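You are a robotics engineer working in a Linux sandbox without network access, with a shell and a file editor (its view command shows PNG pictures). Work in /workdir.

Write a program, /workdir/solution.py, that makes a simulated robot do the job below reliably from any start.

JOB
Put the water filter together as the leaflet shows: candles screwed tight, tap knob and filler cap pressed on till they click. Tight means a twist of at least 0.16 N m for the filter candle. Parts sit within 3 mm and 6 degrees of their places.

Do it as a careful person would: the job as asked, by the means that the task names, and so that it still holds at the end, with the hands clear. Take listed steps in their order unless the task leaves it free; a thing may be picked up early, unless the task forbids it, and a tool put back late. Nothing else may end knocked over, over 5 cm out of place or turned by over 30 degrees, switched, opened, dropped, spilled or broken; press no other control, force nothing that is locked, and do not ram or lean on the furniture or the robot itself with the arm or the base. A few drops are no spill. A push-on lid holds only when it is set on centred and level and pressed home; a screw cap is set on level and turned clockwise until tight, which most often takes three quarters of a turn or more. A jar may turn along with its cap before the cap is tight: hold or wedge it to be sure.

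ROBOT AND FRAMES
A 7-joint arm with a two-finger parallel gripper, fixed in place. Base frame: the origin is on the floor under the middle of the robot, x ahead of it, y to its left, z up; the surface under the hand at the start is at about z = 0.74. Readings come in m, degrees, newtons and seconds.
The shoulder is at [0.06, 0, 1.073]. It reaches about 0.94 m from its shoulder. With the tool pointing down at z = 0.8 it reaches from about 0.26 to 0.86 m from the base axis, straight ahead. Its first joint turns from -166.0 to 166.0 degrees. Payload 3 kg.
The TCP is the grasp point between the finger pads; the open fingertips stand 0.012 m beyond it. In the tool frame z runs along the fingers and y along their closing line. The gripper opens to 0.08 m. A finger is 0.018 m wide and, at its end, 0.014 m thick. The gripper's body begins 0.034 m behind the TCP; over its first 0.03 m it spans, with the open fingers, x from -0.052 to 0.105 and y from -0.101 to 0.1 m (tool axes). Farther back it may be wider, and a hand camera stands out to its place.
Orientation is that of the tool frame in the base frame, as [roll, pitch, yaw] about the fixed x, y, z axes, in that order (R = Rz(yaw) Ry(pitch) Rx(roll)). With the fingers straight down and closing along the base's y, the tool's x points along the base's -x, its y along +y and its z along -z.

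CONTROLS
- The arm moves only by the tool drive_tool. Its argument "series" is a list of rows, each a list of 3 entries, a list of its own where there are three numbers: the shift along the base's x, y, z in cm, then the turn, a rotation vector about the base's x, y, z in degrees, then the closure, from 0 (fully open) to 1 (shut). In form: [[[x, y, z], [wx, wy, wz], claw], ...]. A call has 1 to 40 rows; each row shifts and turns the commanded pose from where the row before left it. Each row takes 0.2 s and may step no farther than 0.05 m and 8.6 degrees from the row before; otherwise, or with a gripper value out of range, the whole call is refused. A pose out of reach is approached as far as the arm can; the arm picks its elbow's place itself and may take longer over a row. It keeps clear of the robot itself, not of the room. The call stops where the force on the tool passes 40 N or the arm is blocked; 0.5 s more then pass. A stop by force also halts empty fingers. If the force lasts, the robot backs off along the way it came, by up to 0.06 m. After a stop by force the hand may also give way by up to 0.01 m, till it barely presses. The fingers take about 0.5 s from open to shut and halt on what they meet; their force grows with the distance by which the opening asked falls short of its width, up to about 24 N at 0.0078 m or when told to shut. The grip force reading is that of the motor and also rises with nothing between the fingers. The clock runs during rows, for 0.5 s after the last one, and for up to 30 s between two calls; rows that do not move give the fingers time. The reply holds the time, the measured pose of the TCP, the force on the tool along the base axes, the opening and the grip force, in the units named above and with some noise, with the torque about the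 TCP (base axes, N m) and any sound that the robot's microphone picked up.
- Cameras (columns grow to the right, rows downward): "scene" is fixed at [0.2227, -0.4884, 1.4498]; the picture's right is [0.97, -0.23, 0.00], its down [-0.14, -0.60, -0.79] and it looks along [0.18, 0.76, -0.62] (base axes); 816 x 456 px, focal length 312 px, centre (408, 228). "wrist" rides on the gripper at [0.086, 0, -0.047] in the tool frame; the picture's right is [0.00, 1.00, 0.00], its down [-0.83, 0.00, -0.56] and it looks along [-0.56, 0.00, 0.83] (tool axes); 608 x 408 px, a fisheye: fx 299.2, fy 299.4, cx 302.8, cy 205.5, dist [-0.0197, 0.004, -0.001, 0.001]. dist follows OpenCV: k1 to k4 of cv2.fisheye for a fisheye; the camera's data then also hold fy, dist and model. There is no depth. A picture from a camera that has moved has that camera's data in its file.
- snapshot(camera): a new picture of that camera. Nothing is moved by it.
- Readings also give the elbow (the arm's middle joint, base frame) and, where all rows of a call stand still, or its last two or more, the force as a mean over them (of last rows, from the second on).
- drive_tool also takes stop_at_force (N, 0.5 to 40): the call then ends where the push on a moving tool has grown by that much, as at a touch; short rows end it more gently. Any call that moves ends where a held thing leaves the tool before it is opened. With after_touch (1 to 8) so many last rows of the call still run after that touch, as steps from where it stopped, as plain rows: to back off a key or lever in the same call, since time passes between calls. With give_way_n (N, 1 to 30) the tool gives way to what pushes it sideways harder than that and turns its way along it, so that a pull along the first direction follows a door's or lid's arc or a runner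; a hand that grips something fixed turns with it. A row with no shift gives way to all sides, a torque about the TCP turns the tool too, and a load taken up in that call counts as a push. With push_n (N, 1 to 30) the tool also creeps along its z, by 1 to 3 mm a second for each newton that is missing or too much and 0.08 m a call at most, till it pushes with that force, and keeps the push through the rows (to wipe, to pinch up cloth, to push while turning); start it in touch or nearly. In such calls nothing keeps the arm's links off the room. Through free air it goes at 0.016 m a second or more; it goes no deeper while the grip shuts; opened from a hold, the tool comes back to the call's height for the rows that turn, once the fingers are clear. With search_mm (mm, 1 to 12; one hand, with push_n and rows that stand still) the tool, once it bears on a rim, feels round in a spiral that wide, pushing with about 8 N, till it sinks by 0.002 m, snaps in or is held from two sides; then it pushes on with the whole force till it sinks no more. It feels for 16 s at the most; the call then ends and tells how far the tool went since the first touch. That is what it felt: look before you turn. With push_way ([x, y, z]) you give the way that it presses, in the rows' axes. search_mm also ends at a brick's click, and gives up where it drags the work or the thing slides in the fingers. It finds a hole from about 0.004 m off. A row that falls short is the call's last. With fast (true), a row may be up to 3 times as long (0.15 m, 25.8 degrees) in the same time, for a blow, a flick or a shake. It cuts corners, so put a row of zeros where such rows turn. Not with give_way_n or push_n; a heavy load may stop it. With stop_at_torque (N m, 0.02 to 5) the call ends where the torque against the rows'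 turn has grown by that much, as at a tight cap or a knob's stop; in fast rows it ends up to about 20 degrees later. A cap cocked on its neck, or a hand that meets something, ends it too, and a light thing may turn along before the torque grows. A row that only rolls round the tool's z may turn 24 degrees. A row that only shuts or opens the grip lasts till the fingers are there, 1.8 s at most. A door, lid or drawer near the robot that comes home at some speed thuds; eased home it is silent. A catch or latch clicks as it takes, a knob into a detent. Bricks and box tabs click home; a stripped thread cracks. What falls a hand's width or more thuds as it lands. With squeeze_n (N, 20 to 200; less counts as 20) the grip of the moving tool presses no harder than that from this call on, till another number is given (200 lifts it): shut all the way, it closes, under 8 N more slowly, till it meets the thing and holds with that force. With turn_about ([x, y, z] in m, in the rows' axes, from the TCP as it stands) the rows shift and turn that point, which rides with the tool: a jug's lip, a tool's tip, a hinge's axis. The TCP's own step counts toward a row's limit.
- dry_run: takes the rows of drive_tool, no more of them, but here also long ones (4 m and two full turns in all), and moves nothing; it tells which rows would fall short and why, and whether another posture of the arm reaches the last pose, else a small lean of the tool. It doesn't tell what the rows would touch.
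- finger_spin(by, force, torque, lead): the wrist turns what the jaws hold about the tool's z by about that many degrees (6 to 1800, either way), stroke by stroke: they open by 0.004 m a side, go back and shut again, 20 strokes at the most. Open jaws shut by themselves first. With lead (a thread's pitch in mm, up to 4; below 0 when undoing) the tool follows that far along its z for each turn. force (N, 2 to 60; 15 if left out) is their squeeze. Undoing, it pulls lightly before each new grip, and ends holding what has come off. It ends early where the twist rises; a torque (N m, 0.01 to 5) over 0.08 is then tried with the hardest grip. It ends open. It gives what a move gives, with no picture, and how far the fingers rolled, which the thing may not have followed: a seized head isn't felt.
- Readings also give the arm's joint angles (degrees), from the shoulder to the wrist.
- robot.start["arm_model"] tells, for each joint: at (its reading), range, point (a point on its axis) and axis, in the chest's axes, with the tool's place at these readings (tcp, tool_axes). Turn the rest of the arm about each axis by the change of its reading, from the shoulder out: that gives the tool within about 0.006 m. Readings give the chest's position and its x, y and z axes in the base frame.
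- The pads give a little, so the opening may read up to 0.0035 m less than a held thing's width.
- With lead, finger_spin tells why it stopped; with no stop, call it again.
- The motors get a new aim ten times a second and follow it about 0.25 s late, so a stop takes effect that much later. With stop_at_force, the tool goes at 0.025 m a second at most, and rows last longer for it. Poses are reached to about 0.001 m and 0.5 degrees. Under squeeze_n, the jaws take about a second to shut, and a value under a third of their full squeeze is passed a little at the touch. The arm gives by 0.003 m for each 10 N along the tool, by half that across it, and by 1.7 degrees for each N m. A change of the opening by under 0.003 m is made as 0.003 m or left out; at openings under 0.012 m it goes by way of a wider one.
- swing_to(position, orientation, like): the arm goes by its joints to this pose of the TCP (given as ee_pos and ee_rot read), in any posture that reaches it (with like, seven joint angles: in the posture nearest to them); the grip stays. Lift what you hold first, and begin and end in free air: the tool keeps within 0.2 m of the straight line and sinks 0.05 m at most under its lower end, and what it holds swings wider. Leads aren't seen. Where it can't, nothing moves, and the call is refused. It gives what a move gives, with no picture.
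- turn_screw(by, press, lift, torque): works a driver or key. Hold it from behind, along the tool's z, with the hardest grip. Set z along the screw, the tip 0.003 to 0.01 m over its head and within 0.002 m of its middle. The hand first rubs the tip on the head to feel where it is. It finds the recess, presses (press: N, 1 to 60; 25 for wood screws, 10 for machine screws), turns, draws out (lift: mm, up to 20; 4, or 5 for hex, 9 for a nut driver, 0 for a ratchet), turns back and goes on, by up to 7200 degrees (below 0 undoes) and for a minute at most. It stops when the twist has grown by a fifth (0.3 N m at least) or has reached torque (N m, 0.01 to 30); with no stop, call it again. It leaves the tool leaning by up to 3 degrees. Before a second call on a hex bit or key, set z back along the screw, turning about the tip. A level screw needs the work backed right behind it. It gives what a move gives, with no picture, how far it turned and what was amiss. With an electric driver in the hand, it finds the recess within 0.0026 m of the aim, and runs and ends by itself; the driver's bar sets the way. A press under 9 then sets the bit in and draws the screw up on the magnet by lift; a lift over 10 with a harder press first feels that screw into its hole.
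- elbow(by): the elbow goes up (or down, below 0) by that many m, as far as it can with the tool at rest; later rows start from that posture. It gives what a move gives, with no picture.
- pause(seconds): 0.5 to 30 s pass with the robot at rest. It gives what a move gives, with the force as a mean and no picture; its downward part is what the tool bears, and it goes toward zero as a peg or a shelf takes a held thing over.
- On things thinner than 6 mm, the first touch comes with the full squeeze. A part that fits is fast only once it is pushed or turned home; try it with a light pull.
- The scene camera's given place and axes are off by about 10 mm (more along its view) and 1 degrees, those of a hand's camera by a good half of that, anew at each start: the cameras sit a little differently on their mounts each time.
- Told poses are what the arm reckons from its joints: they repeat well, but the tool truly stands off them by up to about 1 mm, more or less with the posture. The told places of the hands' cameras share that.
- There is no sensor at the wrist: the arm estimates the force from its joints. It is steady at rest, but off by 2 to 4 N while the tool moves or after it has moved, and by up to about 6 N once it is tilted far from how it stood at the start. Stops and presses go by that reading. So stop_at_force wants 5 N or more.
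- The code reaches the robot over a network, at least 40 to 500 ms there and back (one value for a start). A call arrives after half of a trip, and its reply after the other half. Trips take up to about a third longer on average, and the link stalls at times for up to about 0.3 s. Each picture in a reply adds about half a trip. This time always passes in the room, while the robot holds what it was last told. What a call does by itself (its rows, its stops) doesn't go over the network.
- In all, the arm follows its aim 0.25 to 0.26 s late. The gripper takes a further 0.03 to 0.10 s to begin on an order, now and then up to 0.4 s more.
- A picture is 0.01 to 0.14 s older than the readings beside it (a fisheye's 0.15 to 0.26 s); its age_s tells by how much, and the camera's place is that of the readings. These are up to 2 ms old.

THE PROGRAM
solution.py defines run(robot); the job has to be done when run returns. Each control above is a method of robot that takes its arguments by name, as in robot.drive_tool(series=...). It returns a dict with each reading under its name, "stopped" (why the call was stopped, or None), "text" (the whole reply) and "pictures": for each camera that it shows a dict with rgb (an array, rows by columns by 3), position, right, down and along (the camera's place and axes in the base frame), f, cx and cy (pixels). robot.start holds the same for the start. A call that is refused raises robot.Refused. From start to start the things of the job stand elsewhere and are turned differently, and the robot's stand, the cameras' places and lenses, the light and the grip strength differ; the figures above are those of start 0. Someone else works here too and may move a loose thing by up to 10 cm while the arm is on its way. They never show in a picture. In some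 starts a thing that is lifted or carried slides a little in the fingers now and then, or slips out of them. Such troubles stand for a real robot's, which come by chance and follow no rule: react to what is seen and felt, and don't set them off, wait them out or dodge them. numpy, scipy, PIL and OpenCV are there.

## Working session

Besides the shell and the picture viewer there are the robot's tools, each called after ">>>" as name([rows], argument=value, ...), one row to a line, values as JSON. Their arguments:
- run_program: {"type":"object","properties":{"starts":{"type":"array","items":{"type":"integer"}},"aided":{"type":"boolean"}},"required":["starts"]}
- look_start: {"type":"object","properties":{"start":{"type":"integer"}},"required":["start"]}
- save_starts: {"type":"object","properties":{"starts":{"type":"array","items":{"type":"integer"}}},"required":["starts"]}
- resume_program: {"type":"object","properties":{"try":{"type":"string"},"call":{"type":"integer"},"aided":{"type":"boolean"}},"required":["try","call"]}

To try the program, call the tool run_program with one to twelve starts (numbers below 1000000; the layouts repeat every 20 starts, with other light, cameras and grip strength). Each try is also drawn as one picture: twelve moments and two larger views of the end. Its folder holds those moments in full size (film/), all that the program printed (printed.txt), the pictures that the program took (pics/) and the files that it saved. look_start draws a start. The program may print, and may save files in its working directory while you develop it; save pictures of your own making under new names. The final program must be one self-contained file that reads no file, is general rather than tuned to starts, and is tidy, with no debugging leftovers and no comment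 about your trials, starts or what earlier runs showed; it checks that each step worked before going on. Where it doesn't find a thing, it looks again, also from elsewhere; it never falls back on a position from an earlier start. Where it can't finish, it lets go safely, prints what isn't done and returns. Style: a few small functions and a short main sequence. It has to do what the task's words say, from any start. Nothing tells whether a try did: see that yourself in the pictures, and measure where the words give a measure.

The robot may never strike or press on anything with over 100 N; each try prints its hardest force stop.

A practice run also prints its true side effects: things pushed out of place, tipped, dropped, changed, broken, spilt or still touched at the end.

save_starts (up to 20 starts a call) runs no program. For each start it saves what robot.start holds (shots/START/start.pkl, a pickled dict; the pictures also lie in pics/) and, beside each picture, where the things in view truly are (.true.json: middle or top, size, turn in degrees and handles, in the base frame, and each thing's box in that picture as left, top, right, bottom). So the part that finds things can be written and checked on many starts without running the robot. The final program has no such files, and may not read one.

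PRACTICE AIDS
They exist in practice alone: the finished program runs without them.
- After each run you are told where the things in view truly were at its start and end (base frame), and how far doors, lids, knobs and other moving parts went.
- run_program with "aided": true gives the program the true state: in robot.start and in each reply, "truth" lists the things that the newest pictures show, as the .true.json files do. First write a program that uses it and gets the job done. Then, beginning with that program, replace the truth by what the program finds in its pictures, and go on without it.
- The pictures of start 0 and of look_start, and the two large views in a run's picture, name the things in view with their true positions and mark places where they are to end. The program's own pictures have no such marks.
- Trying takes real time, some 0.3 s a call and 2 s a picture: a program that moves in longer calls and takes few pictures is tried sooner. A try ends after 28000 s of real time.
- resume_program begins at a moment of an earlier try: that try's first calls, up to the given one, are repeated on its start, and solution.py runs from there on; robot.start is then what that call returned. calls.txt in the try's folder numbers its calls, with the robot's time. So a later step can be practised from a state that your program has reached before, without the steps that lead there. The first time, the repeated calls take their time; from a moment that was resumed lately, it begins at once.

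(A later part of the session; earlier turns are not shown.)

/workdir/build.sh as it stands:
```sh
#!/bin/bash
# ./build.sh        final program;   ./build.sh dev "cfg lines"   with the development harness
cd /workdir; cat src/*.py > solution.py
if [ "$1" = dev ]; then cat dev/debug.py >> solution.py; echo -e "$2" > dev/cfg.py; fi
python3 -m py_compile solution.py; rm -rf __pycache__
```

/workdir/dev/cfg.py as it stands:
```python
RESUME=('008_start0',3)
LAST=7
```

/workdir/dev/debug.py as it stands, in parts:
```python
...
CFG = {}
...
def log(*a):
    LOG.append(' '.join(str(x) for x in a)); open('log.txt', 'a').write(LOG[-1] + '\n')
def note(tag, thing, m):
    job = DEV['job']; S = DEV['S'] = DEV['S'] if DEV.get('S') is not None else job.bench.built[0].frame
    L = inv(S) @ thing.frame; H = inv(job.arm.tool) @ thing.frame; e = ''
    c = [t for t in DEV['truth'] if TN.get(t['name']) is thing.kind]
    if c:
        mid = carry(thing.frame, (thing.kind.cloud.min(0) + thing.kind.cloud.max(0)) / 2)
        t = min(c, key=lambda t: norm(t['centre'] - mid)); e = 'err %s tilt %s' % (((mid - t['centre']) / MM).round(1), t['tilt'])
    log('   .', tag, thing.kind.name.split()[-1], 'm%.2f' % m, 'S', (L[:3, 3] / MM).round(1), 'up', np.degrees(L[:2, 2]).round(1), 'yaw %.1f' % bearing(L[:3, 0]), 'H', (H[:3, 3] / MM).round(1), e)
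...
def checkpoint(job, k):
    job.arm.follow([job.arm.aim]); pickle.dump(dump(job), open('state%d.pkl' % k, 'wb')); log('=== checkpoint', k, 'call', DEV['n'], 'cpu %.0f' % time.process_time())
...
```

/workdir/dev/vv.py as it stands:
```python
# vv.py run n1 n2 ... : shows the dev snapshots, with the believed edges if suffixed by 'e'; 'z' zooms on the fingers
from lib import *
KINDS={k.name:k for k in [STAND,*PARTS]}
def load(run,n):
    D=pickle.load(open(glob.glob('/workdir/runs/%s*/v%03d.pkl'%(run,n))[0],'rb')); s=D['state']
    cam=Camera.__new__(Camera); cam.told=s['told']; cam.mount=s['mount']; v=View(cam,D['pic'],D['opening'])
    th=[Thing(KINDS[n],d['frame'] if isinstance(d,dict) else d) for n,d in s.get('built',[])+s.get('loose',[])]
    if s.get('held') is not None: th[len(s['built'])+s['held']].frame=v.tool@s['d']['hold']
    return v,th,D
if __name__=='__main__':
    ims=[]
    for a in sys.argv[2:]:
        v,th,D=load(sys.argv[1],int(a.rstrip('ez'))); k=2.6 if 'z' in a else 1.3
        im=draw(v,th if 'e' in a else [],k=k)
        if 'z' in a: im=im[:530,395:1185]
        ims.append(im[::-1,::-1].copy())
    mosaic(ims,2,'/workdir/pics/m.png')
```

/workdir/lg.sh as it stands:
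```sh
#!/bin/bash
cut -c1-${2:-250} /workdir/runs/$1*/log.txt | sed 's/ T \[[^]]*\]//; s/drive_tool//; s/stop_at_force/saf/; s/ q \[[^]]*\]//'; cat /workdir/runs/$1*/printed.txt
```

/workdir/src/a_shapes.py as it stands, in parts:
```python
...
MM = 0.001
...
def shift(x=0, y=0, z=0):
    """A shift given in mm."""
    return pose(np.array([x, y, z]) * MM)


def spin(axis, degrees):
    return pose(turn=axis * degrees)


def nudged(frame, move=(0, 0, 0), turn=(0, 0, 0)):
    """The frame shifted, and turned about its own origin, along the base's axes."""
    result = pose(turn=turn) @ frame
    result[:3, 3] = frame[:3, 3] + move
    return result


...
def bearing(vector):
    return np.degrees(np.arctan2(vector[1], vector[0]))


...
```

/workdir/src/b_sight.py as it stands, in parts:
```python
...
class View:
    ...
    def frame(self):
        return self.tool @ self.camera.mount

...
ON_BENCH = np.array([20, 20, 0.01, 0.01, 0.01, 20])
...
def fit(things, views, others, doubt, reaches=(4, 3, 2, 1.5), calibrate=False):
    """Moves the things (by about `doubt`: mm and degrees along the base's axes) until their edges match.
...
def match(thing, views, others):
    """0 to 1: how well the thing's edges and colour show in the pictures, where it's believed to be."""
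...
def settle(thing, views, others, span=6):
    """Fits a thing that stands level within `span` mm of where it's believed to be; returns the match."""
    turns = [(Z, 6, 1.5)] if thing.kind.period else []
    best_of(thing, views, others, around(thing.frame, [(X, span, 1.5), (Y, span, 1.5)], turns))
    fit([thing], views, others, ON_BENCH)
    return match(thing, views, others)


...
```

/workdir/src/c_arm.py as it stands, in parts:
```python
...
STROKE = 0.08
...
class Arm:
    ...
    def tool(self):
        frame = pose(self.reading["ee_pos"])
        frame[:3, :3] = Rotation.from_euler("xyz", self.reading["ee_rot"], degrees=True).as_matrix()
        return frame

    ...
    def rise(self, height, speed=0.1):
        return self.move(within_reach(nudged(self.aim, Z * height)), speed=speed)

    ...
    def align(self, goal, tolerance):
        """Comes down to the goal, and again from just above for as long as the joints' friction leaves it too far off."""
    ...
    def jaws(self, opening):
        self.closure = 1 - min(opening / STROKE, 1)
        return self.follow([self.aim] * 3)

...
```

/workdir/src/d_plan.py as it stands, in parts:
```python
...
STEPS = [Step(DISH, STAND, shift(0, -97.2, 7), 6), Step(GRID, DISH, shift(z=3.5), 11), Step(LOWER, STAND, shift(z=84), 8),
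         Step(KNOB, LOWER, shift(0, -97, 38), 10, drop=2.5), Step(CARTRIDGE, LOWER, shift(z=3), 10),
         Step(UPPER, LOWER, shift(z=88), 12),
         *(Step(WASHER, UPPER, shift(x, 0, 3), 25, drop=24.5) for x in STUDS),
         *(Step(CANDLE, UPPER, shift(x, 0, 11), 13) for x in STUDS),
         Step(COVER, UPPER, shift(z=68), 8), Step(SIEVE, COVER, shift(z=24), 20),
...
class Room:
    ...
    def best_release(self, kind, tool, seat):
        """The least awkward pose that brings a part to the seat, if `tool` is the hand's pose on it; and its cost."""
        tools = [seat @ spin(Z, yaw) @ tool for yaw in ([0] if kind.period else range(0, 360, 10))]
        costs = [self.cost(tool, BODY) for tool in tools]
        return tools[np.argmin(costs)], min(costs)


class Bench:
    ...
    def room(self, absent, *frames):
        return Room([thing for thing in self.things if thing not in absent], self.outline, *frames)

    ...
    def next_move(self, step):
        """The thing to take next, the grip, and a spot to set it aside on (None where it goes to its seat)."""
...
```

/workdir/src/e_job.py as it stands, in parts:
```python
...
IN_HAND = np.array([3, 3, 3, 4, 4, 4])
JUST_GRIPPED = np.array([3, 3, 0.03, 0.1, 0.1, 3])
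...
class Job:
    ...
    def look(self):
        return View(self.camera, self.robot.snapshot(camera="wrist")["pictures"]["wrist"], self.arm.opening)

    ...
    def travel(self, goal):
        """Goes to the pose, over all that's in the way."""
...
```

```bash
cd /workdir; ./lg.sh 013 220 | sed -n '20,200p' | grep -v '^#[0-9]* snapshot'
```

```text
#90  {'saf': 6} rows 7 t200 p [0.4436, 0.5014, 0.8935] F [0.5, 0.7, -0.9] o25.3 
#91  {'saf': 6} rows 10 t203 p [0.4443, 0.5016, 0.8934] F [0.4, 0.0, 0.8] o25.3 
#92  {'saf': 6} rows 10 t206 p [0.4441, 0.5011, 0.8935] F [0.4, 0.9, -0.8] o25.3 
#93  {'saf': 5} rows 8 t209 p [0.4447, 0.5011, 0.8825] F [1.2, -1.3, -0.2] o25.3 
   . in [ 0.5  0.1 -1.2] knob m0.00 S [  0.7 -96.6 122.8] up [0.2 0.1] yaw 59.7 H [ 0.  -0.7 20. ] err [ 0.   0.5 -0.4] tilt 0
#95  {} rows 3 t211 p [0.4448, 0.5011, 0.8826] F [1.1, -1.3, -0.5] o37.4 
#96  {} rows 7 t213 p [0.4445, 0.5006, 0.9321] F [0.3, -0.3, -1.4] o37.4 
   . seat knob m0.44 S [  0.4 -96.9 121.5] up [-0. -0.] yaw 59.6 H [ 6.7 -0.3 70.5] err [ 0.5  0.5 -1.7] tilt 0
   . seat free knob m0.69 S [  0.2 -97.8 123.3] up [ 0.1 -0.5] yaw 59.6 H [ 7.3 -0.1 68.6] err [-0.3 -0.1  0.1] tilt 0
   . seated knob m0.50 S [  0.5 -96.4 121.5] up [-0. -0.] yaw 59.6 H [ 6.1 -0.5 70.6] err [ 1.   0.7 -1.7] tilt 0
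#98  {} rows 23 t219 p [0.4836, 0.535, 0.9099] F [0.4, -0.8, -1.5] o79.8 
#99  {'saf': 6} rows 8 t222 p [0.4815, 0.5382, 0.8969] F [0.8, 0.6, -0.5] o79.8 
#100  {'saf': 16} rows 9 t224 p [0.4819, 0.5383, 0.8917] F [-0.1, -1.3, 2.2] o79.9 heard: snap|stopped in row 7: FORCE
   . pressed ['chest axes', 'chest position', 'ee_pos', 'ee_rot', 'elbow', 'finger_force', 'ft_force', 'heard', 'joint angles', "joints allow a turn about the tool's z of", 'opening', 'pictures', 'stopped', 'stopped in r
#101  {} rows 11 t227 p [0.4821, 0.5386, 0.931] F [-0.8, -0.4, -2.3] o79.8 
#102  {} rows 1 t228 p [0.482, 0.5386, 0.9309] F [-0.8, -0.4, -2.4] o79.8 
=== checkpoint 4 call 102 cpu 2
#103  {} rows 14 t233 p [0.293, 0.5464, 0.8873] F [-0.1, 0.1, -0.1] o34.6 
   . hover cartridge m0.69 S [-141.3 -174.8   -0. ] up [-0. -0.] yaw -0.1 H [ -1.8  -0.8 147.5] err [-0.7 -1.4  0.3] tilt 0
#105  {'saf': 6} rows 20 t238 p [0.2911, 0.5474, 0.8116] F [0.2, 0.1, -0.6] o34.6 
#106  {} rows 3 t240 p [0.2911, 0.5474, 0.8117] F [0.0, 0.6, -0.9] o15.0 
   . before cartridge m0.44 S [-141.3 -174.8   -0. ] up [-0. -0.] yaw -0.1 H [-0.5 -0.5 71.9] err [ 0.3 -1.4 -0.7] tilt 0
   . gripped cartridge m0.66 S [-141.7 -175.6   -0. ] up [-0. -0.] yaw -0.1 H [-1.   0.1 71.9] err [-0.5 -1.6 -0.7] tilt 0
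   . free cartridge m0.81 S [-140.9 -174.9    0.8] up [ 0.  -0.3] yaw -0.1 H [-0.1 -0.4 71.1] err [ 0.3 -1.9  0.1] tilt 0
#108  {} rows 6 t242 p [0.2912, 0.5475, 0.8417] F [-0.3, -0.4, -2.0] o15.0 
#109  {} rows 23 t248 p [0.5169, 0.5675, 0.9198] F [0.7, 0.8, -1.5] o15.0 
   . carried cartridge m0.69 S [  3.7  -1.2 108.2] up [-0.2  0.4] yaw -49.8 H [-1.3 -0.2 71.8] err [-1.3  0.1 -0.5] tilt 0
   . free cartridge m0.80 S [  4.5  -1.7 108.8] up [-0.4  0.6] yaw -49.8 H [-0.4 -0.4 71.2] err [-1.1 -0.7  0.1] tilt 0
   . base0 tank m0.37 S [ 0.2  0.1 83.5] up [-0. -0.] yaw 0.1 H [-5.1  0.9 96.5] err [-1.1 -1.  -0.7] tilt 0
   . base1 tank m0.46 S [ 0.3  0.6 83.5] up [-0. -0.] yaw 0.1 H [-5.4  0.4 96.5] err [-0.6 -0.7 -0.7] tilt 0
#111  {'saf': 6} rows 7 t251 p [0.5158, 0.5695, 0.9104] F [-0.2, -0.1, -1.3] o15.0 
#112  {'saf': 5} rows 9 t253 p [0.516, 0.5702, 0.8997] F [0.6, 0.0, 0.0] o15.0 stopped in row 6: FORCE
   . in [0.3 0.7 1.2] cartridge m0.00 S [ 0.   1.3 87.7] up [ 0.1 -0. ] yaw -49.8 H [-2.3 -0.2 72.2] err [-1.2  1.1 -1. ] tilt 0
#114  {} rows 3 t256 p [0.516, 0.5702, 0.8997] F [0.8, 0.0, -0.3] o27.0 
#115  {} rows 7 t258 p [0.5154, 0.5696, 0.9497] F [-0.8, -1.1, -1.3] o27.0 
   . seat cartridge m0.37 S [ 0.3  0.6 86.5] up [-0. -0.] yaw -49.8 H [ -2.5  -0.7 123.4] err [-1.5  0.5 -1.2] tilt 0
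   . seat free cartridge m0.66 S [ 1.8  0.4 88.8] up [ 0.2 -0.3] yaw -49.8 H [ -1.2  -1.4 121.1] err [-0.7 -1.   1.1] tilt 0
   . seated cartridge m0.51 S [ 0.9  1.2 86.5] up [-0. -0.] yaw -49.8 H [ -2.4  -1.5 123.4] err [-0.7  0.4 -1.2] tilt 0
#117  {} rows 1 t260 p [0.5154, 0.5696, 0.9496] F [-0.8, -1.1, -1.4] o27.0 
=== checkpoint 5 call 117 cpu 3
#118  {} rows 14 t266 p [0.6035, 0.4191, 0.8877] F [1.8, 0.1, -0.9] o44.9 
   . hover candle m0.75 S [167.5 -44.6   0. ] up [-0. -0.] yaw -0.1 H [ -4.1  -0.7 147.9] err [-0.4 -0.8 -0.2] tilt 0
#120  {'saf': 6} rows 20 t272 p [0.6018, 0.4211, 0.8127] F [1.2, -0.2, 0.3] o44.9 
#121  {} rows 3 t273 p [0.6018, 0.4211, 0.8126] F [0.6, -0.3, 0.4] o23.2 
   . before candle m0.56 S [167.5 -44.6   0. ] up [-0. -0.] yaw -0.1 H [ 0.1  0.3 72.8] err [-0.4 -0.8 -0.2] tilt 0
   . gripped candle m0.68 S [167.1 -44.6   0. ] up [-0.  0.] yaw -0.1 H [-0.3  0.4 72.8] err [-0.7 -0.5 -0.2] tilt 0
   . free candle m0.71 S [167.8 -44.6   1.2] up [ 0.3 -0.4] yaw -0.1 H [ 0.4  0.3 71.6] err [-0.2 -1.3  1. ] tilt 0
#123  {} rows 6 t276 p [0.6022, 0.4209, 0.8425] F [0.3, 0.6, -2.5] o23.2 
#124  {} rows 28 t283 p [0.295, 0.6419, 0.8421] F [0.4, 0.8, -2.0] o23.2 
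#125  {'saf': 5} rows 12 t286 p [0.2927, 0.6443, 0.8125] F [0.1, 0.2, -0.5] o23.2 stopped in row 10: FORCE
#126  {} rows 3 t287 p [0.2928, 0.6443, 0.8125] F [0.2, 0.5, -1.0] o35.3 
#127  {} rows 7 t290 p [0.2928, 0.6441, 0.8627] F [0.1, -0.1, -1.6] o35.3 
#128  {} rows 11 t293 p [0.3524, 0.7743, 0.8758] F [-0.5, 0.4, -1.0] o31.4 
   . hover tank m0.83 S [-247.7   73.4    0. ] up [-0. -0.] yaw -21.1 H [ 30.3 -46.8 132.4] err [-1.3 -0.7 -0.2] tilt 0
#130  {'saf': 6} rows 20 t299 p [0.3511, 0.7756, 0.8007] F [0.3, -0.1, -1.1] o31.4 
#131  {'saf': 6} rows 10 t302 p [0.3501, 0.7763, 0.8012] F [0.3, 0.1, -0.5] o31.4 
#132  {} rows 3 t303 p [0.3504, 0.7763, 0.8014] F [0.4, -0.1, -0.6] o2.9 
   . before tank m0.82 S [-247.7   73.4    0. ] up [-0. -0.] yaw -21.1 H [ 13.9 -46.7  60.1] err [-0.3 -0.7 -0.2] tilt 0
   . gripped tank m0.90 S [-247.4   73.1    0. ] up [ 0.  -0.1] yaw -21.1 H [ 14.3 -46.5  60. ] err [-0.3 -1.1 -0.2] tilt 0
   . free tank m0.95 S [-247.1   72.9    0.2] up [-0.1 -0.1] yaw -21.0 H [ 14.5 -46.5  59.7] err [-0.3 -1.4 -0. ] tilt 0
#134  {} rows 6 t306 p [0.3509, 0.7762, 0.8316] F [1.1, -0.2, -4.1] o2.9 
#135  {} rows 23 t312 p [0.4874, 0.5336, 0.9967] F [0.6, 0.5, -3.3] o2.9 
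   . carried tank m0.88 S [  5.   -0.2 194.6] up [-0.6  0.5] yaw 0.1 H [ 14.6 -46.4  60.1] err [ 0.2 -0.9 -0.6] tilt 1
   . free tank m0.94 S [  5.2  -0.2 194.7] up [-0.8  0.5] yaw 0.1 H [ 14.8 -46.5  59.9] err [ 0.3 -1.  -0.5] tilt 1
   . base0 tank m0.67 S [ 0.3  0.6 83.5] up [-0. -0.] yaw 0.1 H [ 40.1 -48.3 168.4] err [-0.6 -0.7 -0.7] tilt 0
   . base1 tank m0.70 S [-0.   0.7 83.5] up [0. 0.] yaw 0.0 H [ 39.8 -48.4 168.5] err [-0.8 -0.3 -0.7] tilt 0
#137  {'saf': 6} rows 8 t315 p [0.4849, 0.536, 0.9869] F [-0.2, -0.4, -3.6] o2.9 
#138  {'saf': 5} rows 9 t317 p [0.4848, 0.536, 0.9735] F [0.5, -0.8, -3.5] o2.9 stopped in row 6: FORCE
   . in [-0.1 -0.   0.3] tank m0.00 S [ -0.1   0.6 171.8] up [-0.  -0.1] yaw 0.1 H [ 13.9 -46.7  60.5] err [-0.9 -0.3 -0.4] tilt 0
#140  {} rows 3 t319 p [0.4849, 0.5361, 0.9736] F [0.9, -0.7, -1.0] o14.8 
#141  {} rows 7 t322 p [0.4848, 0.5366, 1.0234] F [-0.1, 0.3, -1.4] o14.8 
   . seat tank m0.56 S [ -0.    0.7 171.5] up [0. 0.] yaw 0.0 H [ 28.6 -46.4 108.5] err [-0.7 -0.2 -0.7] tilt 0
   . seat free tank m0.78 S [ -0.5   0.2 171.8] up [ 0.  -0.1] yaw -0.0 H [ 28.1 -45.9 108.3] err [-1.4 -0.4 -0.5] tilt 0
   . seated tank m0.79 S [ -0.5   0.1 171.5] up [0. 0.] yaw -0.1 H [ 28.2 -45.8 108.6] err [-1.4 -0.3 -0.7] tilt 0
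#143  {} rows 1 t324 p [0.4848, 0.5365, 1.0233] F [-0.1, 0.2, -1.3] o14.8 
=== checkpoint 6 call 143 cpu 6
#144  {} rows 27 t331 p [0.5506, 0.3553, 0.8312] F [0.3, -0.3, -0.9] o51.0 
   . hover washer m0.95 S [ 175.3 -126.6   -0. ] up [ 0. -0.] yaw -0.1 H [-1.2  1.6 91.4] err [-0.9 -0.3 -0.2] tilt 0
#146  {'saf': 6} rows 20 t336 p [0.5494, 0.3586, 0.7581] F [1.1, -0.3, -0.5] o51.0 
#147  {'saf': 6} rows 10 t339 p [0.549, 0.3575, 0.7567] F [-0.2, -0.3, -1.2] o51.0 
#148  {} rows 3 t341 p [0.5491, 0.3576, 0.7568] F [0.2, -0.4, -1.3] o27.7 
   . before washer m0.18 S [ 175.3 -126.6   -0. ] up [ 0. -0.] yaw -0.1 H [-0.1  0.1 17. ] err [-0.9 -0.3 -1.2] tilt 1
   . gripped washer m0.67 S [ 175.2 -123.8   -0. ] up [ 0. -0.] yaw -0.1 H [-2.9  0.1 17. ] err [ 1.1  1.8 -1.2] tilt 1
   . free washer m0.74 S [ 175.5 -122.8   -0.4] up [0.9 0.2] yaw -0.1 H [-3.9 -0.2 17.4] err [ 2.   2.2 -1.6] tilt 1
#150  {} rows 6 t343 p [0.549, 0.3577, 0.787] F [0.7, -1.0, -2.5] o27.7 
#151  {} rows 26 t350 p [0.4748, 0.6098, 0.969] F [0.5, 0.7, 0.6] o27.6 
   . carried washer m0.70 S [-57.8  -0.5 212.2] up [-0.2  0.7] yaw 59.5 H [-2.4  0.5 17. ] err [-1.3  1.8 -2. ] tilt 2
   . free washer m0.71 S [-58.3   0.1 211.9] up [-0.  1.] yaw 59.5 H [-3.1  0.2 17.3] err [-1.2  2.6 -2.3] tilt 2
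   . base0 tank m0.45 S [ -0.5   0.1 171.5] up [0. 0.] yaw -0.1 H [ 46.4 -29.5  57.9] err [-1.4 -0.3 -0.7] tilt 0
   . base1 tank m0.56 S [ -0.1   0.3 171.5] up [-0. -0.] yaw 0.1 H [ 46.6 -29.8  57.9] err [-1.  -0.4 -0.7] tilt 0
#153  {'saf': 6} rows 8 t353 p [0.4741, 0.6107, 0.9589] F [0.3, 0.4, -0.7] o27.6 
#154  {'saf': 5} rows 4 t354 p [0.4729, 0.611, 0.9555] F [0.0, -0.3, -1.0] o27.6 
   . in [-0.8  0.4 -0.8] washer m0.00 S [-60.9   0.  198.2] up [-0.  -0.4] yaw 59.6 H [-3.5  0.4 17.5] err [-2.3  3.3 -2. ] tilt 1
#156  {} rows 3 t357 p [0.473, 0.6109, 0.9554] F [-0.1, -0.3, -0.8] o39.6 
#157  {} rows 7 t359 p [0.4735, 0.6103, 1.0055] F [1.1, -0.4, -2.6] o39.6 
   . seat washer m0.22 S [-60.1   0.3 174.5] up [-0. -0.] yaw 59.5 H [-3.5  0.7 91.2] err [ -0.5   2.  -11.7] tilt 35
   . seat free washer m0.45 S [-60.7  -0.6 173.9] up [-0.8  0.3] yaw 59.5 H [-3.5  1.7 91.8] err [ -1.5   1.8 -12.3] tilt 35
   . seated washer m0.41 S [-60.4  -0.4 174.5] up [-0. -0.] yaw 59.5 H [-3.4  1.4 91.2] err [ -1.1   1.7 -11.7] tilt 35
#159  {} rows 1 t361 p [0.4735, 0.6103, 1.0054] F [1.2, -0.4, -2.6] o39.6 
=== checkpoint 7 call 159 cpu 7
```

```bash
cd /workdir/dev; python3 vv.py 013 145z 149z 152z 155z 158z 142e
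```

```text
(no output)
```

View /workdir/pics/m.png

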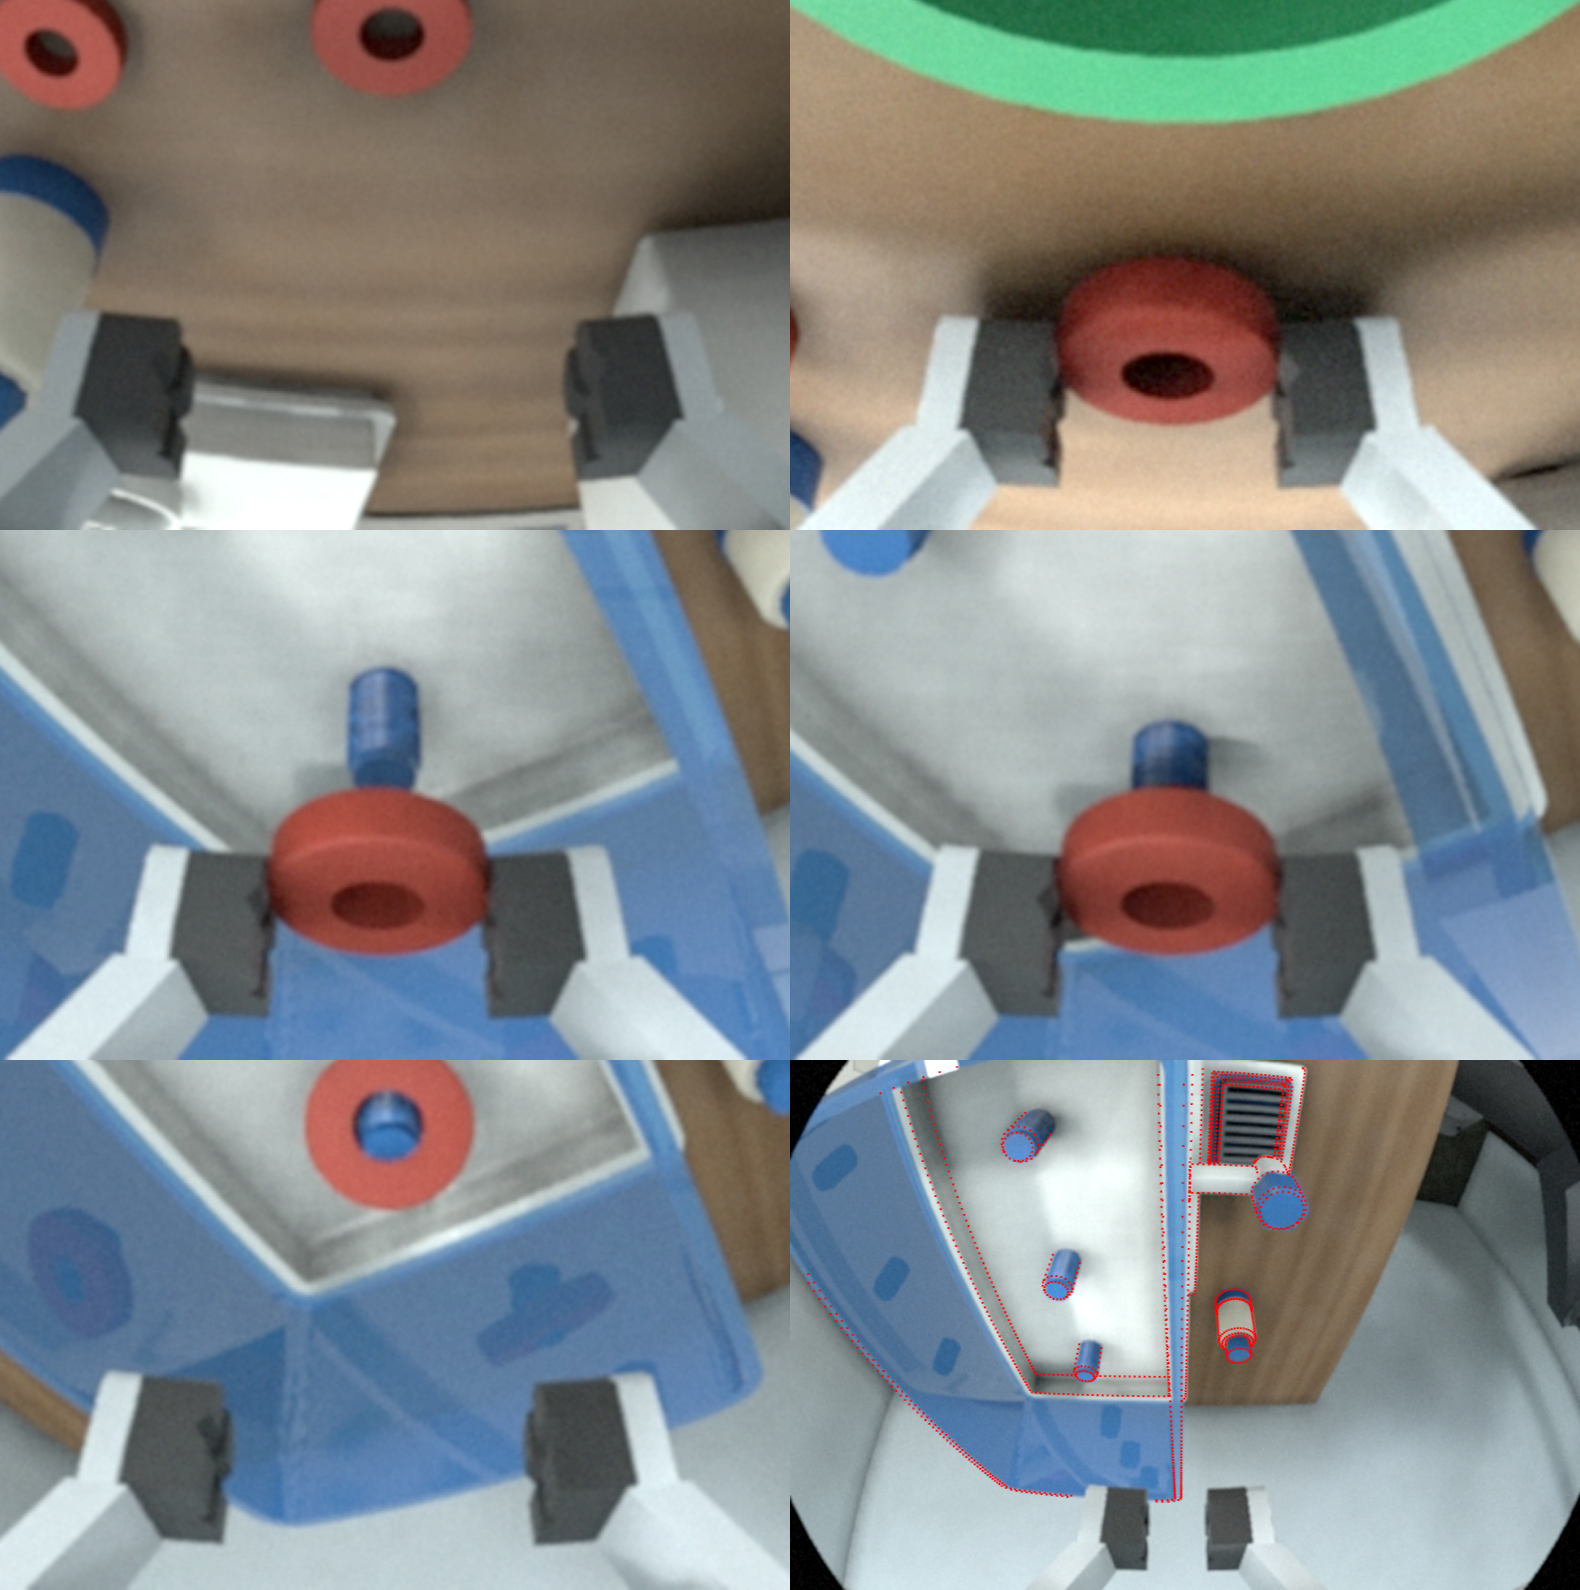

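```bash
cd /workdir; cat > dev/x4.py <<'E'
def washer(k, squeeze, off, dz, tipz=5):
    step=STEPS[k]; things=job.bench.things
    thing, grip, spot = job.bench.next_move(step)
    arm.closure = 1 - grip.opening / STROKE
    job.travel(nudged(thing.frame @ grip.entry, Z * 0.075))
    note("hover", thing, settle(thing, [job.look()], things))
    goal = nudged(thing.frame @ grip.entry, Z*(tipz-5)*MM)
    arm.align(goal, 0.7 * MM)
    view=job.look(); fit([thing],[view],things,ON_BENCH); note("near", thing, match(thing,[view],things))
    f=thing.frame; fit([thing],[view],things,IN_HAND); note("near free", thing, match(thing,[view],things)); thing.frame=f
    arm.jaws(squeeze*MM); log('ff',arm.reading['finger_force'])
    hold=inv(arm.tool)@thing.frame; hold[1,3]=0; thing.frame=arm.tool@hold
    view=job.look(); note("before", thing, match(thing,[view],things)); fit([thing],[view],things,JUST_GRIPPED); note("gripped", thing, match(thing,[view],things))
    job.held,job.hold=thing,hold; arm.rise(0.03)
    base=job.bench.base(step); seat=nudged(base.frame @ step.seat, Z * step.drop)
    goal = job.bench.room([thing], seat).best_release(thing.kind, inv(job.hold), seat)[0]
    job.travel(nudged(goal, Z * 0.015)); view=job.look(); thing.frame=view.tool@hold
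    note("carried", thing, match(thing,[view],things)); fit([thing],[view],things,IN_HAND); note("free", thing, match(thing,[view],things))
    fit([base], [view], things, ON_BENCH / 20); note("base1", base, match(base, [view], things))
    seat = nudged(base.frame @ step.seat, Z * (20.5+dz)*MM); seat = seat @ spin(Z, bearing(thing.frame[:3, 0]) - bearing(seat[:3, 0]))
    goal = seat @ inv(job.hold) @ shift(*off)
    arm.align(goal, 0.3*MM); view=job.look(); thing.frame=view.tool@hold; note("in %s" % ((thing.place - seat[:3, 3]) / MM).round(1), thing, 0)
    arm.jaws(arm.opening+0.006); job.held=None; job.look(); arm.rise(0.03); view=job.look()
    thing.frame=base.frame@step.seat; fit([thing],[view],things,IN_HAND); note("seat free", thing, match(thing, [view], things))
    job.bench.loose.remove(thing); job.bench.built.append(thing)
for k,a in zip((6,7,8),CFG['W']): washer(k,*a)
checkpoint(job,9)
E
./build.sh dev "RESUME=('013_start0',6)\nTEST='/workdir/dev/x4.py'\nW=[(30,(0,0),2.5),(29,(0,0),2.5),(30,(1,0),2.5)]"
```

```text
(no output)
```

>>> resume_program(try="013_start0", call=143, aided=true)

```text
start 0: the program ran to its end; ended at 436 s after 51 calls; force stops 0; side effects: none; picture: runs/014_start0/film.png
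truly, at the start (base frame, m): drip dish middle [0.324, 0.45, 0.747], turned -34.0 degrees; drip grid middle [0.429, 0.383, 0.749], turned -34.0 degrees; clear lower tank middle [0.231, 0.699, 0.79], turned -44.0 degrees; mineral cartridge middle [0.292, 0.549, 0.778], turned -42.0 degrees; blue upper tank middle [0.393, 0.799, 0.778], turned -66.0 degrees; red sealing washer middle [0.55, 0.358, 0.744], turned -12.0 degrees; red sealing washer middle [0.605, 0.31, 0.744], turned -53.0 degrees; red sealing washer middle [0.643, 0.27, 0.744], turned -40.0 degrees; filter cover middle [0.758, 0.42, 0.762], turned -54.0 degrees; green filler sieve middle [0.484, 0.293, 0.755], turned -56.0 degrees; blue tap knob middle [0.654, 0.199, 0.749], turned -48.0 degrees; filter candle middle [0.602, 0.422, 0.777], turned -52.0 degrees; filter candle middle [0.662, 0.335, 0.777], turned -54.0 degrees; filter candle middle [0.725, 0.255, 0.777], turned -61.0 degrees; blue filler cap middle [0.561, 0.223, 0.754], turned -45.0 degrees; filter stand middle [0.488, 0.545, 0.785], turned -45.0 degrees
truly, at the end (base frame, m): drip dish middle [0.446, 0.503, 0.754], turned -45.0 degrees; drip grid middle [0.446, 0.502, 0.76], turned -45.0 degrees; clear lower tank middle [0.495, 0.551, 0.874], turned -45.0 degrees; mineral cartridge middle [0.517, 0.571, 0.866], turned -92.0 degrees; blue upper tank middle [0.516, 0.572, 0.95], turned -45.0 degrees; red sealing washer middle [0.473, 0.614, 0.92], turned 48.0 degrees; red sealing washer middle [0.516, 0.572, 0.92], turned -122.0 degrees; red sealing washer middle [0.558, 0.529, 0.92], turned -91.0 degrees; filter cover middle [0.758, 0.42, 0.762], turned -54.0 degrees; green filler sieve middle [0.484, 0.293, 0.755], turned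 -56.0 degrees; blue tap knob middle [0.448, 0.503, 0.871], turned 12.0 degrees; filter candle middle [0.293, 0.646, 0.777], turned -42.0 degrees; filter candle middle [0.662, 0.335, 0.777], turned -54.0 degrees; filter candle middle [0.725, 0.255, 0.777], turned -61.0 degrees; blue filler cap middle [0.561, 0.223, 0.754], turned -45.0 degrees; filter stand middle [0.488, 0.545, 0.785], turned -45.0 degrees
```

```bash
cd /workdir; ./lg.sh 014 200 | grep -v "^#[0-9]*  {"
```

```text
#145 snapshot
   . hover washer m0.95 S [ 175.4 -126.3   -0. ] up [ 0. -0.] yaw -0.1 H [-1.5  1.9 91.2] err [-0.6 -0.2 -0.2] tilt 0
#148 snapshot
   . near washer m0.85 S [ 175.2 -125.9   -0. ] up [ 0. -0.] yaw -0.1 H [-0.   0.3 17.5] err [-0.5  0.3 -0.2] tilt 0
   . near free washer m0.85 S [ 175.2 -126.3    0.2] up [0.3 0.9] yaw -0.1 H [ 0.4  0.3 17.3] err [-0.7  0.   0. ] tilt 0
ff 2.6
#150 snapshot
   . before washer m0.21 S [ 175.9 -125.9   -0. ] up [ 0. -0.] yaw -0.1 H [-0.   0.  17.4] err [-1.   0.8 -1.2] tilt 1
   . gripped washer m0.81 S [ 176.4 -123.6    0. ] up [ 0. -0.] yaw -0.1 H [-2.3 -0.5 17.4] err [ 1.   2.1 -1.2] tilt 1
#153 snapshot
   . carried washer m0.09 S [-58.5  -1.1 213.7] up [-0.1  0.4] yaw 59.5 H [ 1.1  0.  17.2] err [-0.3 -1.1 -1.5] tilt 1
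   . free washer m0.90 S [-59.8  -0.3 214.3] up [-0.7  0.7] yaw 59.4 H [-0.4 -0.1 16.6] err [-0.6  0.4 -1. ] tilt 1
   . base1 tank m0.57 S [ -0.2   0.3 171.5] up [0. 0.] yaw -0.1 H [ 50.4 -30.9  59.6] err [-1.1 -0.4 -0.7] tilt 0
#155 snapshot
   . in [ 0.4 -1.3  0.4] washer m0.00 S [-59.   -0.2 197.9] up [-0.1  0.5] yaw 59.5 H [ 1.2 -0.1 17.3] err [-1.  -1.1 -1.3] tilt 1
#157 snapshot
#159 snapshot
   . seat free washer m0.81 S [-59.5  -0.1 175.9] up [ 0.7 -0.1] yaw -0.1 H [ 0.6 -0.3 69. ] err [-0.3 -0.8 -0.3] tilt 0
#161 snapshot
   . hover washer m0.93 S [ 248.4 -121.7   -0. ] up [ 0. -0.] yaw -0.1 H [-0.8 -1.6 91.6] err [-0.7 -0.6 -0.2] tilt 0
#164 snapshot
   . near washer m0.81 S [ 248.3 -121.8   -0. ] up [ 0. -0.] yaw -0.1 H [-0.3 -0.1 16.9] err [-0.9 -0.6 -0.2] tilt 0
   . near free washer m0.84 S [ 248.8 -121.5    0.3] up [-0.6 -0.1] yaw -0.1 H [ 0.2 -0.1 16.6] err [-0.4 -0.6  0.1] tilt 0
ff 2.2
#166 snapshot
   . before washer m0.26 S [ 248.4 -121.9   -0. ] up [ 0. -0.] yaw -0.1 H [-0.3  0.  16.8] err [-0.9  0.3 -1.2] tilt 1
   . gripped washer m0.72 S [ 247.5 -123.8   -0. ] up [0. 0.] yaw -0.1 H [-2.2  0.9 16.8] err [-2.9 -0.3 -1.2] tilt 1
#169 snapshot
   . carried washer m0.07 S [  1.   -0.1 213.9] up [0.1 0.8] yaw -70.4 H [ 0.7  0.  16.5] err [-0.5 -1.6 -1.3] tilt 0
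   . free washer m0.88 S [ -0.3   0.7 214.5] up [-0.3  0.7] yaw -70.4 H [-1.  -0.  15.9] err [-0.9  0.  -0.7] tilt 0
   . base1 tank m0.57 S [ -0.2   0.4 171.5] up [-0. -0.] yaw 0.0 H [-0.7 -0.4 58.9] err [-1.  -0.3 -0.7] tilt 0
#172 snapshot
   . in [ 0.4 -1.2  0.6] washer m0.00 S [  1.   -0.1 198.1] up [-0.1  0.1] yaw -70.4 H [ 1.  -0.1 16.5] err [-0.6 -1.6 -1.1] tilt 1
#174 snapshot
#176 snapshot
   . seat free washer m0.77 S [  0.7   0.2 176. ] up [ 0.8 -0.3] yaw 0.0 H [ 0.7 -0.3 68.2] err [-0.5 -1.1 -0.2] tilt 0
#178 snapshot
   . hover washer m0.96 S [ 303.  -122.8   -0. ] up [ 0. -0.] yaw -0.1 H [-1.1  0.6 90.9] err [-0.9  0.1 -0.2] tilt 0
#180 snapshot
   . near washer m0.89 S [ 303.1 -122.2   -0. ] up [ 0. -0.] yaw -0.1 H [-0.4  0.3 17.7] err [-0.5  0.4 -0.2] tilt 0
   . near free washer m0.85 S [ 303.  -122.4    0.1] up [0.3 0.7] yaw -0.1 H [-0.2  0.3 17.6] err [-0.6  0.3 -0.1] tilt 0
ff 17.5
#182 snapshot
   . before washer m0.40 S [ 303.3 -122.3   -0. ] up [ 0. -0.] yaw -0.1 H [-0.3 -0.  17.7] err [-0.4  0.2 -1.2] tilt 1
   . gripped washer m0.63 S [ 303.5 -120.8   -0. ] up [0. 0.] yaw -0.1 H [-1.8  0.1 17.7] err [ 0.8  1.1 -1.2] tilt 1
#185 snapshot
   . carried washer m0.16 S [ 60.4   0.8 213.8] up [ 0.3 -0.6] yaw -50.4 H [-0.5  0.4 17.1] err [ 0.  -0.  -0.5] tilt 2
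   . free washer m0.74 S [ 62.    1.1 213.7] up [ 1.  -0.9] yaw -50.4 H [-2.  -0.1 17.1] err [ 1.4 -1.  -0.5] tilt 2
   . base1 tank m0.48 S [  0.2   1.2 171.5] up [-0. -0.] yaw 0.1 H [51.9 30.  59.5] err [-0.2 -0.  -0.7] tilt 0
#189 snapshot
   . in [-0.6  0.6  0.2] washer m0.00 S [ 59.3   1.3 197.7] up [ 0.1 -0.1] yaw -50.4 H [-0.4  0.5 17.5] err [-0.3  0.1 -0.5] tilt 1
#191 snapshot
#193 snapshot
   . seat free washer m0.89 S [ 60.1   0.4 175.9] up [-0.5 -0.2] yaw 0.1 H [-0.5 -0.9 69.8] err [-0.5  0.  -0.3] tilt 0
=== checkpoint 9 call 194 cpu 4
```

```bash
cd /workdir; ./lg.sh 014 200 | grep "^#[0-9]*  {" | head -40; cd dev; python3 vv.py 014 148z 150z 153z 155z 157z 182z
```

```text
#144  {} rows 27 t331 p [0.5504, 0.3553, 0.831] F [1.0, -0.5, -1.1] o51.0 
#146  {'saf': 6} rows 20 t336 p [0.5486, 0.3582, 0.7578] F [1.3, -0.7, -0.2] o51.0 
#147  {'saf': 6} rows 10 t339 p [0.5498, 0.3581, 0.7573] F [-0.1, 0.1, -1.4] o51.0 
#149  {} rows 3 t342 p [0.55, 0.3578, 0.7572] F [-0.2, -0.9, -1.2] o31.2 
#151  {} rows 6 t344 p [0.55, 0.3579, 0.787] F [-0.7, -0.9, -1.5] o31.2 
#152  {} rows 26 t350 p [0.4725, 0.613, 0.9707] F [1.2, -0.4, -1.6] o31.2 
#154  {'saf': 6} rows 9 t354 p [0.4726, 0.6141, 0.955] F [0.4, 0.5, 0.3] o31.2 
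#156  {} rows 3 t356 p [0.4725, 0.614, 0.955] F [0.0, 1.5, -0.9] o37.2 
#158  {} rows 6 t359 p [0.4723, 0.6137, 0.9847] F [0.9, 0.4, -1.3] o37.2 
#160  {} rows 25 t366 p [0.6045, 0.3086, 0.8314] F [1.4, -0.4, -0.4] o51.2 
#162  {'saf': 6} rows 20 t371 p [0.6051, 0.31, 0.7566] F [-0.7, 0.2, -0.9] o51.2 
#163  {'saf': 6} rows 10 t374 p [0.6045, 0.3093, 0.7567] F [0.0, 0.6, -1.5] o51.2 
#165  {} rows 3 t376 p [0.6045, 0.3093, 0.7566] F [0.1, 0.9, -1.9] o30.4 
#167  {} rows 6 t379 p [0.604, 0.3094, 0.7868] F [0.0, -0.2, -1.4] o30.4 
#168  {} rows 27 t386 p [0.5155, 0.5711, 0.9702] F [0.3, -0.2, 0.9] o30.4 
#170  {'saf': 6} rows 9 t389 p [0.5153, 0.5711, 0.9538] F [0.5, -0.3, 0.3] o30.4 
#171  {'saf': 6} rows 10 t392 p [0.5151, 0.5713, 0.9544] F [0.8, -1.8, -0.7] o30.4 
#173  {} rows 3 t394 p [0.5151, 0.5713, 0.9545] F [0.9, -1.8, -0.5] o36.4 
#175  {} rows 6 t397 p [0.5151, 0.5713, 0.984] F [1.7, -0.8, -1.6] o36.4 
#177  {} rows 25 t404 p [0.6424, 0.2684, 0.8307] F [0.4, -0.5, -0.6] o51.4 
#179  {'saf': 6} rows 20 t410 p [0.6423, 0.2699, 0.7575] F [0.4, -0.1, 0.0] o51.4 
#181  {} rows 3 t412 p [0.6423, 0.27, 0.7575] F [0.4, 0.1, -0.3] o27.7 |stopped in row 2: the held thing left the tool; the commanded po
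#183  {} rows 6 t414 p [0.6425, 0.2703, 0.7877] F [-0.5, -0.4, -1.0] o27.6 
#184  {} rows 24 t420 p [0.5574, 0.5286, 0.9706] F [-0.2, 0.2, -0.4] o27.6 
#186  {'saf': 6} rows 9 t424 p [0.5572, 0.5296, 0.9553] F [0.0, -0.3, -0.6] o27.6 
#187  {'saf': 6} rows 10 t426 p [0.5571, 0.5295, 0.9547] F [-0.5, -0.2, -0.5] o27.6 
#188  {'saf': 6} rows 10 t429 p [0.5571, 0.5297, 0.955] F [0.1, -0.2, -0.5] o27.6 
#190  {} rows 3 t432 p [0.5571, 0.5297, 0.9551] F [0.1, -0.4, -0.3] o33.6 
#192  {} rows 6 t434 p [0.5571, 0.53, 0.9855] F [0.6, -0.4, -1.7] o33.6 
#194  {} rows 1 t436 p [0.5571, 0.5299, 0.9853] F [0.7, -0.4, -1.7] o33.6 
```

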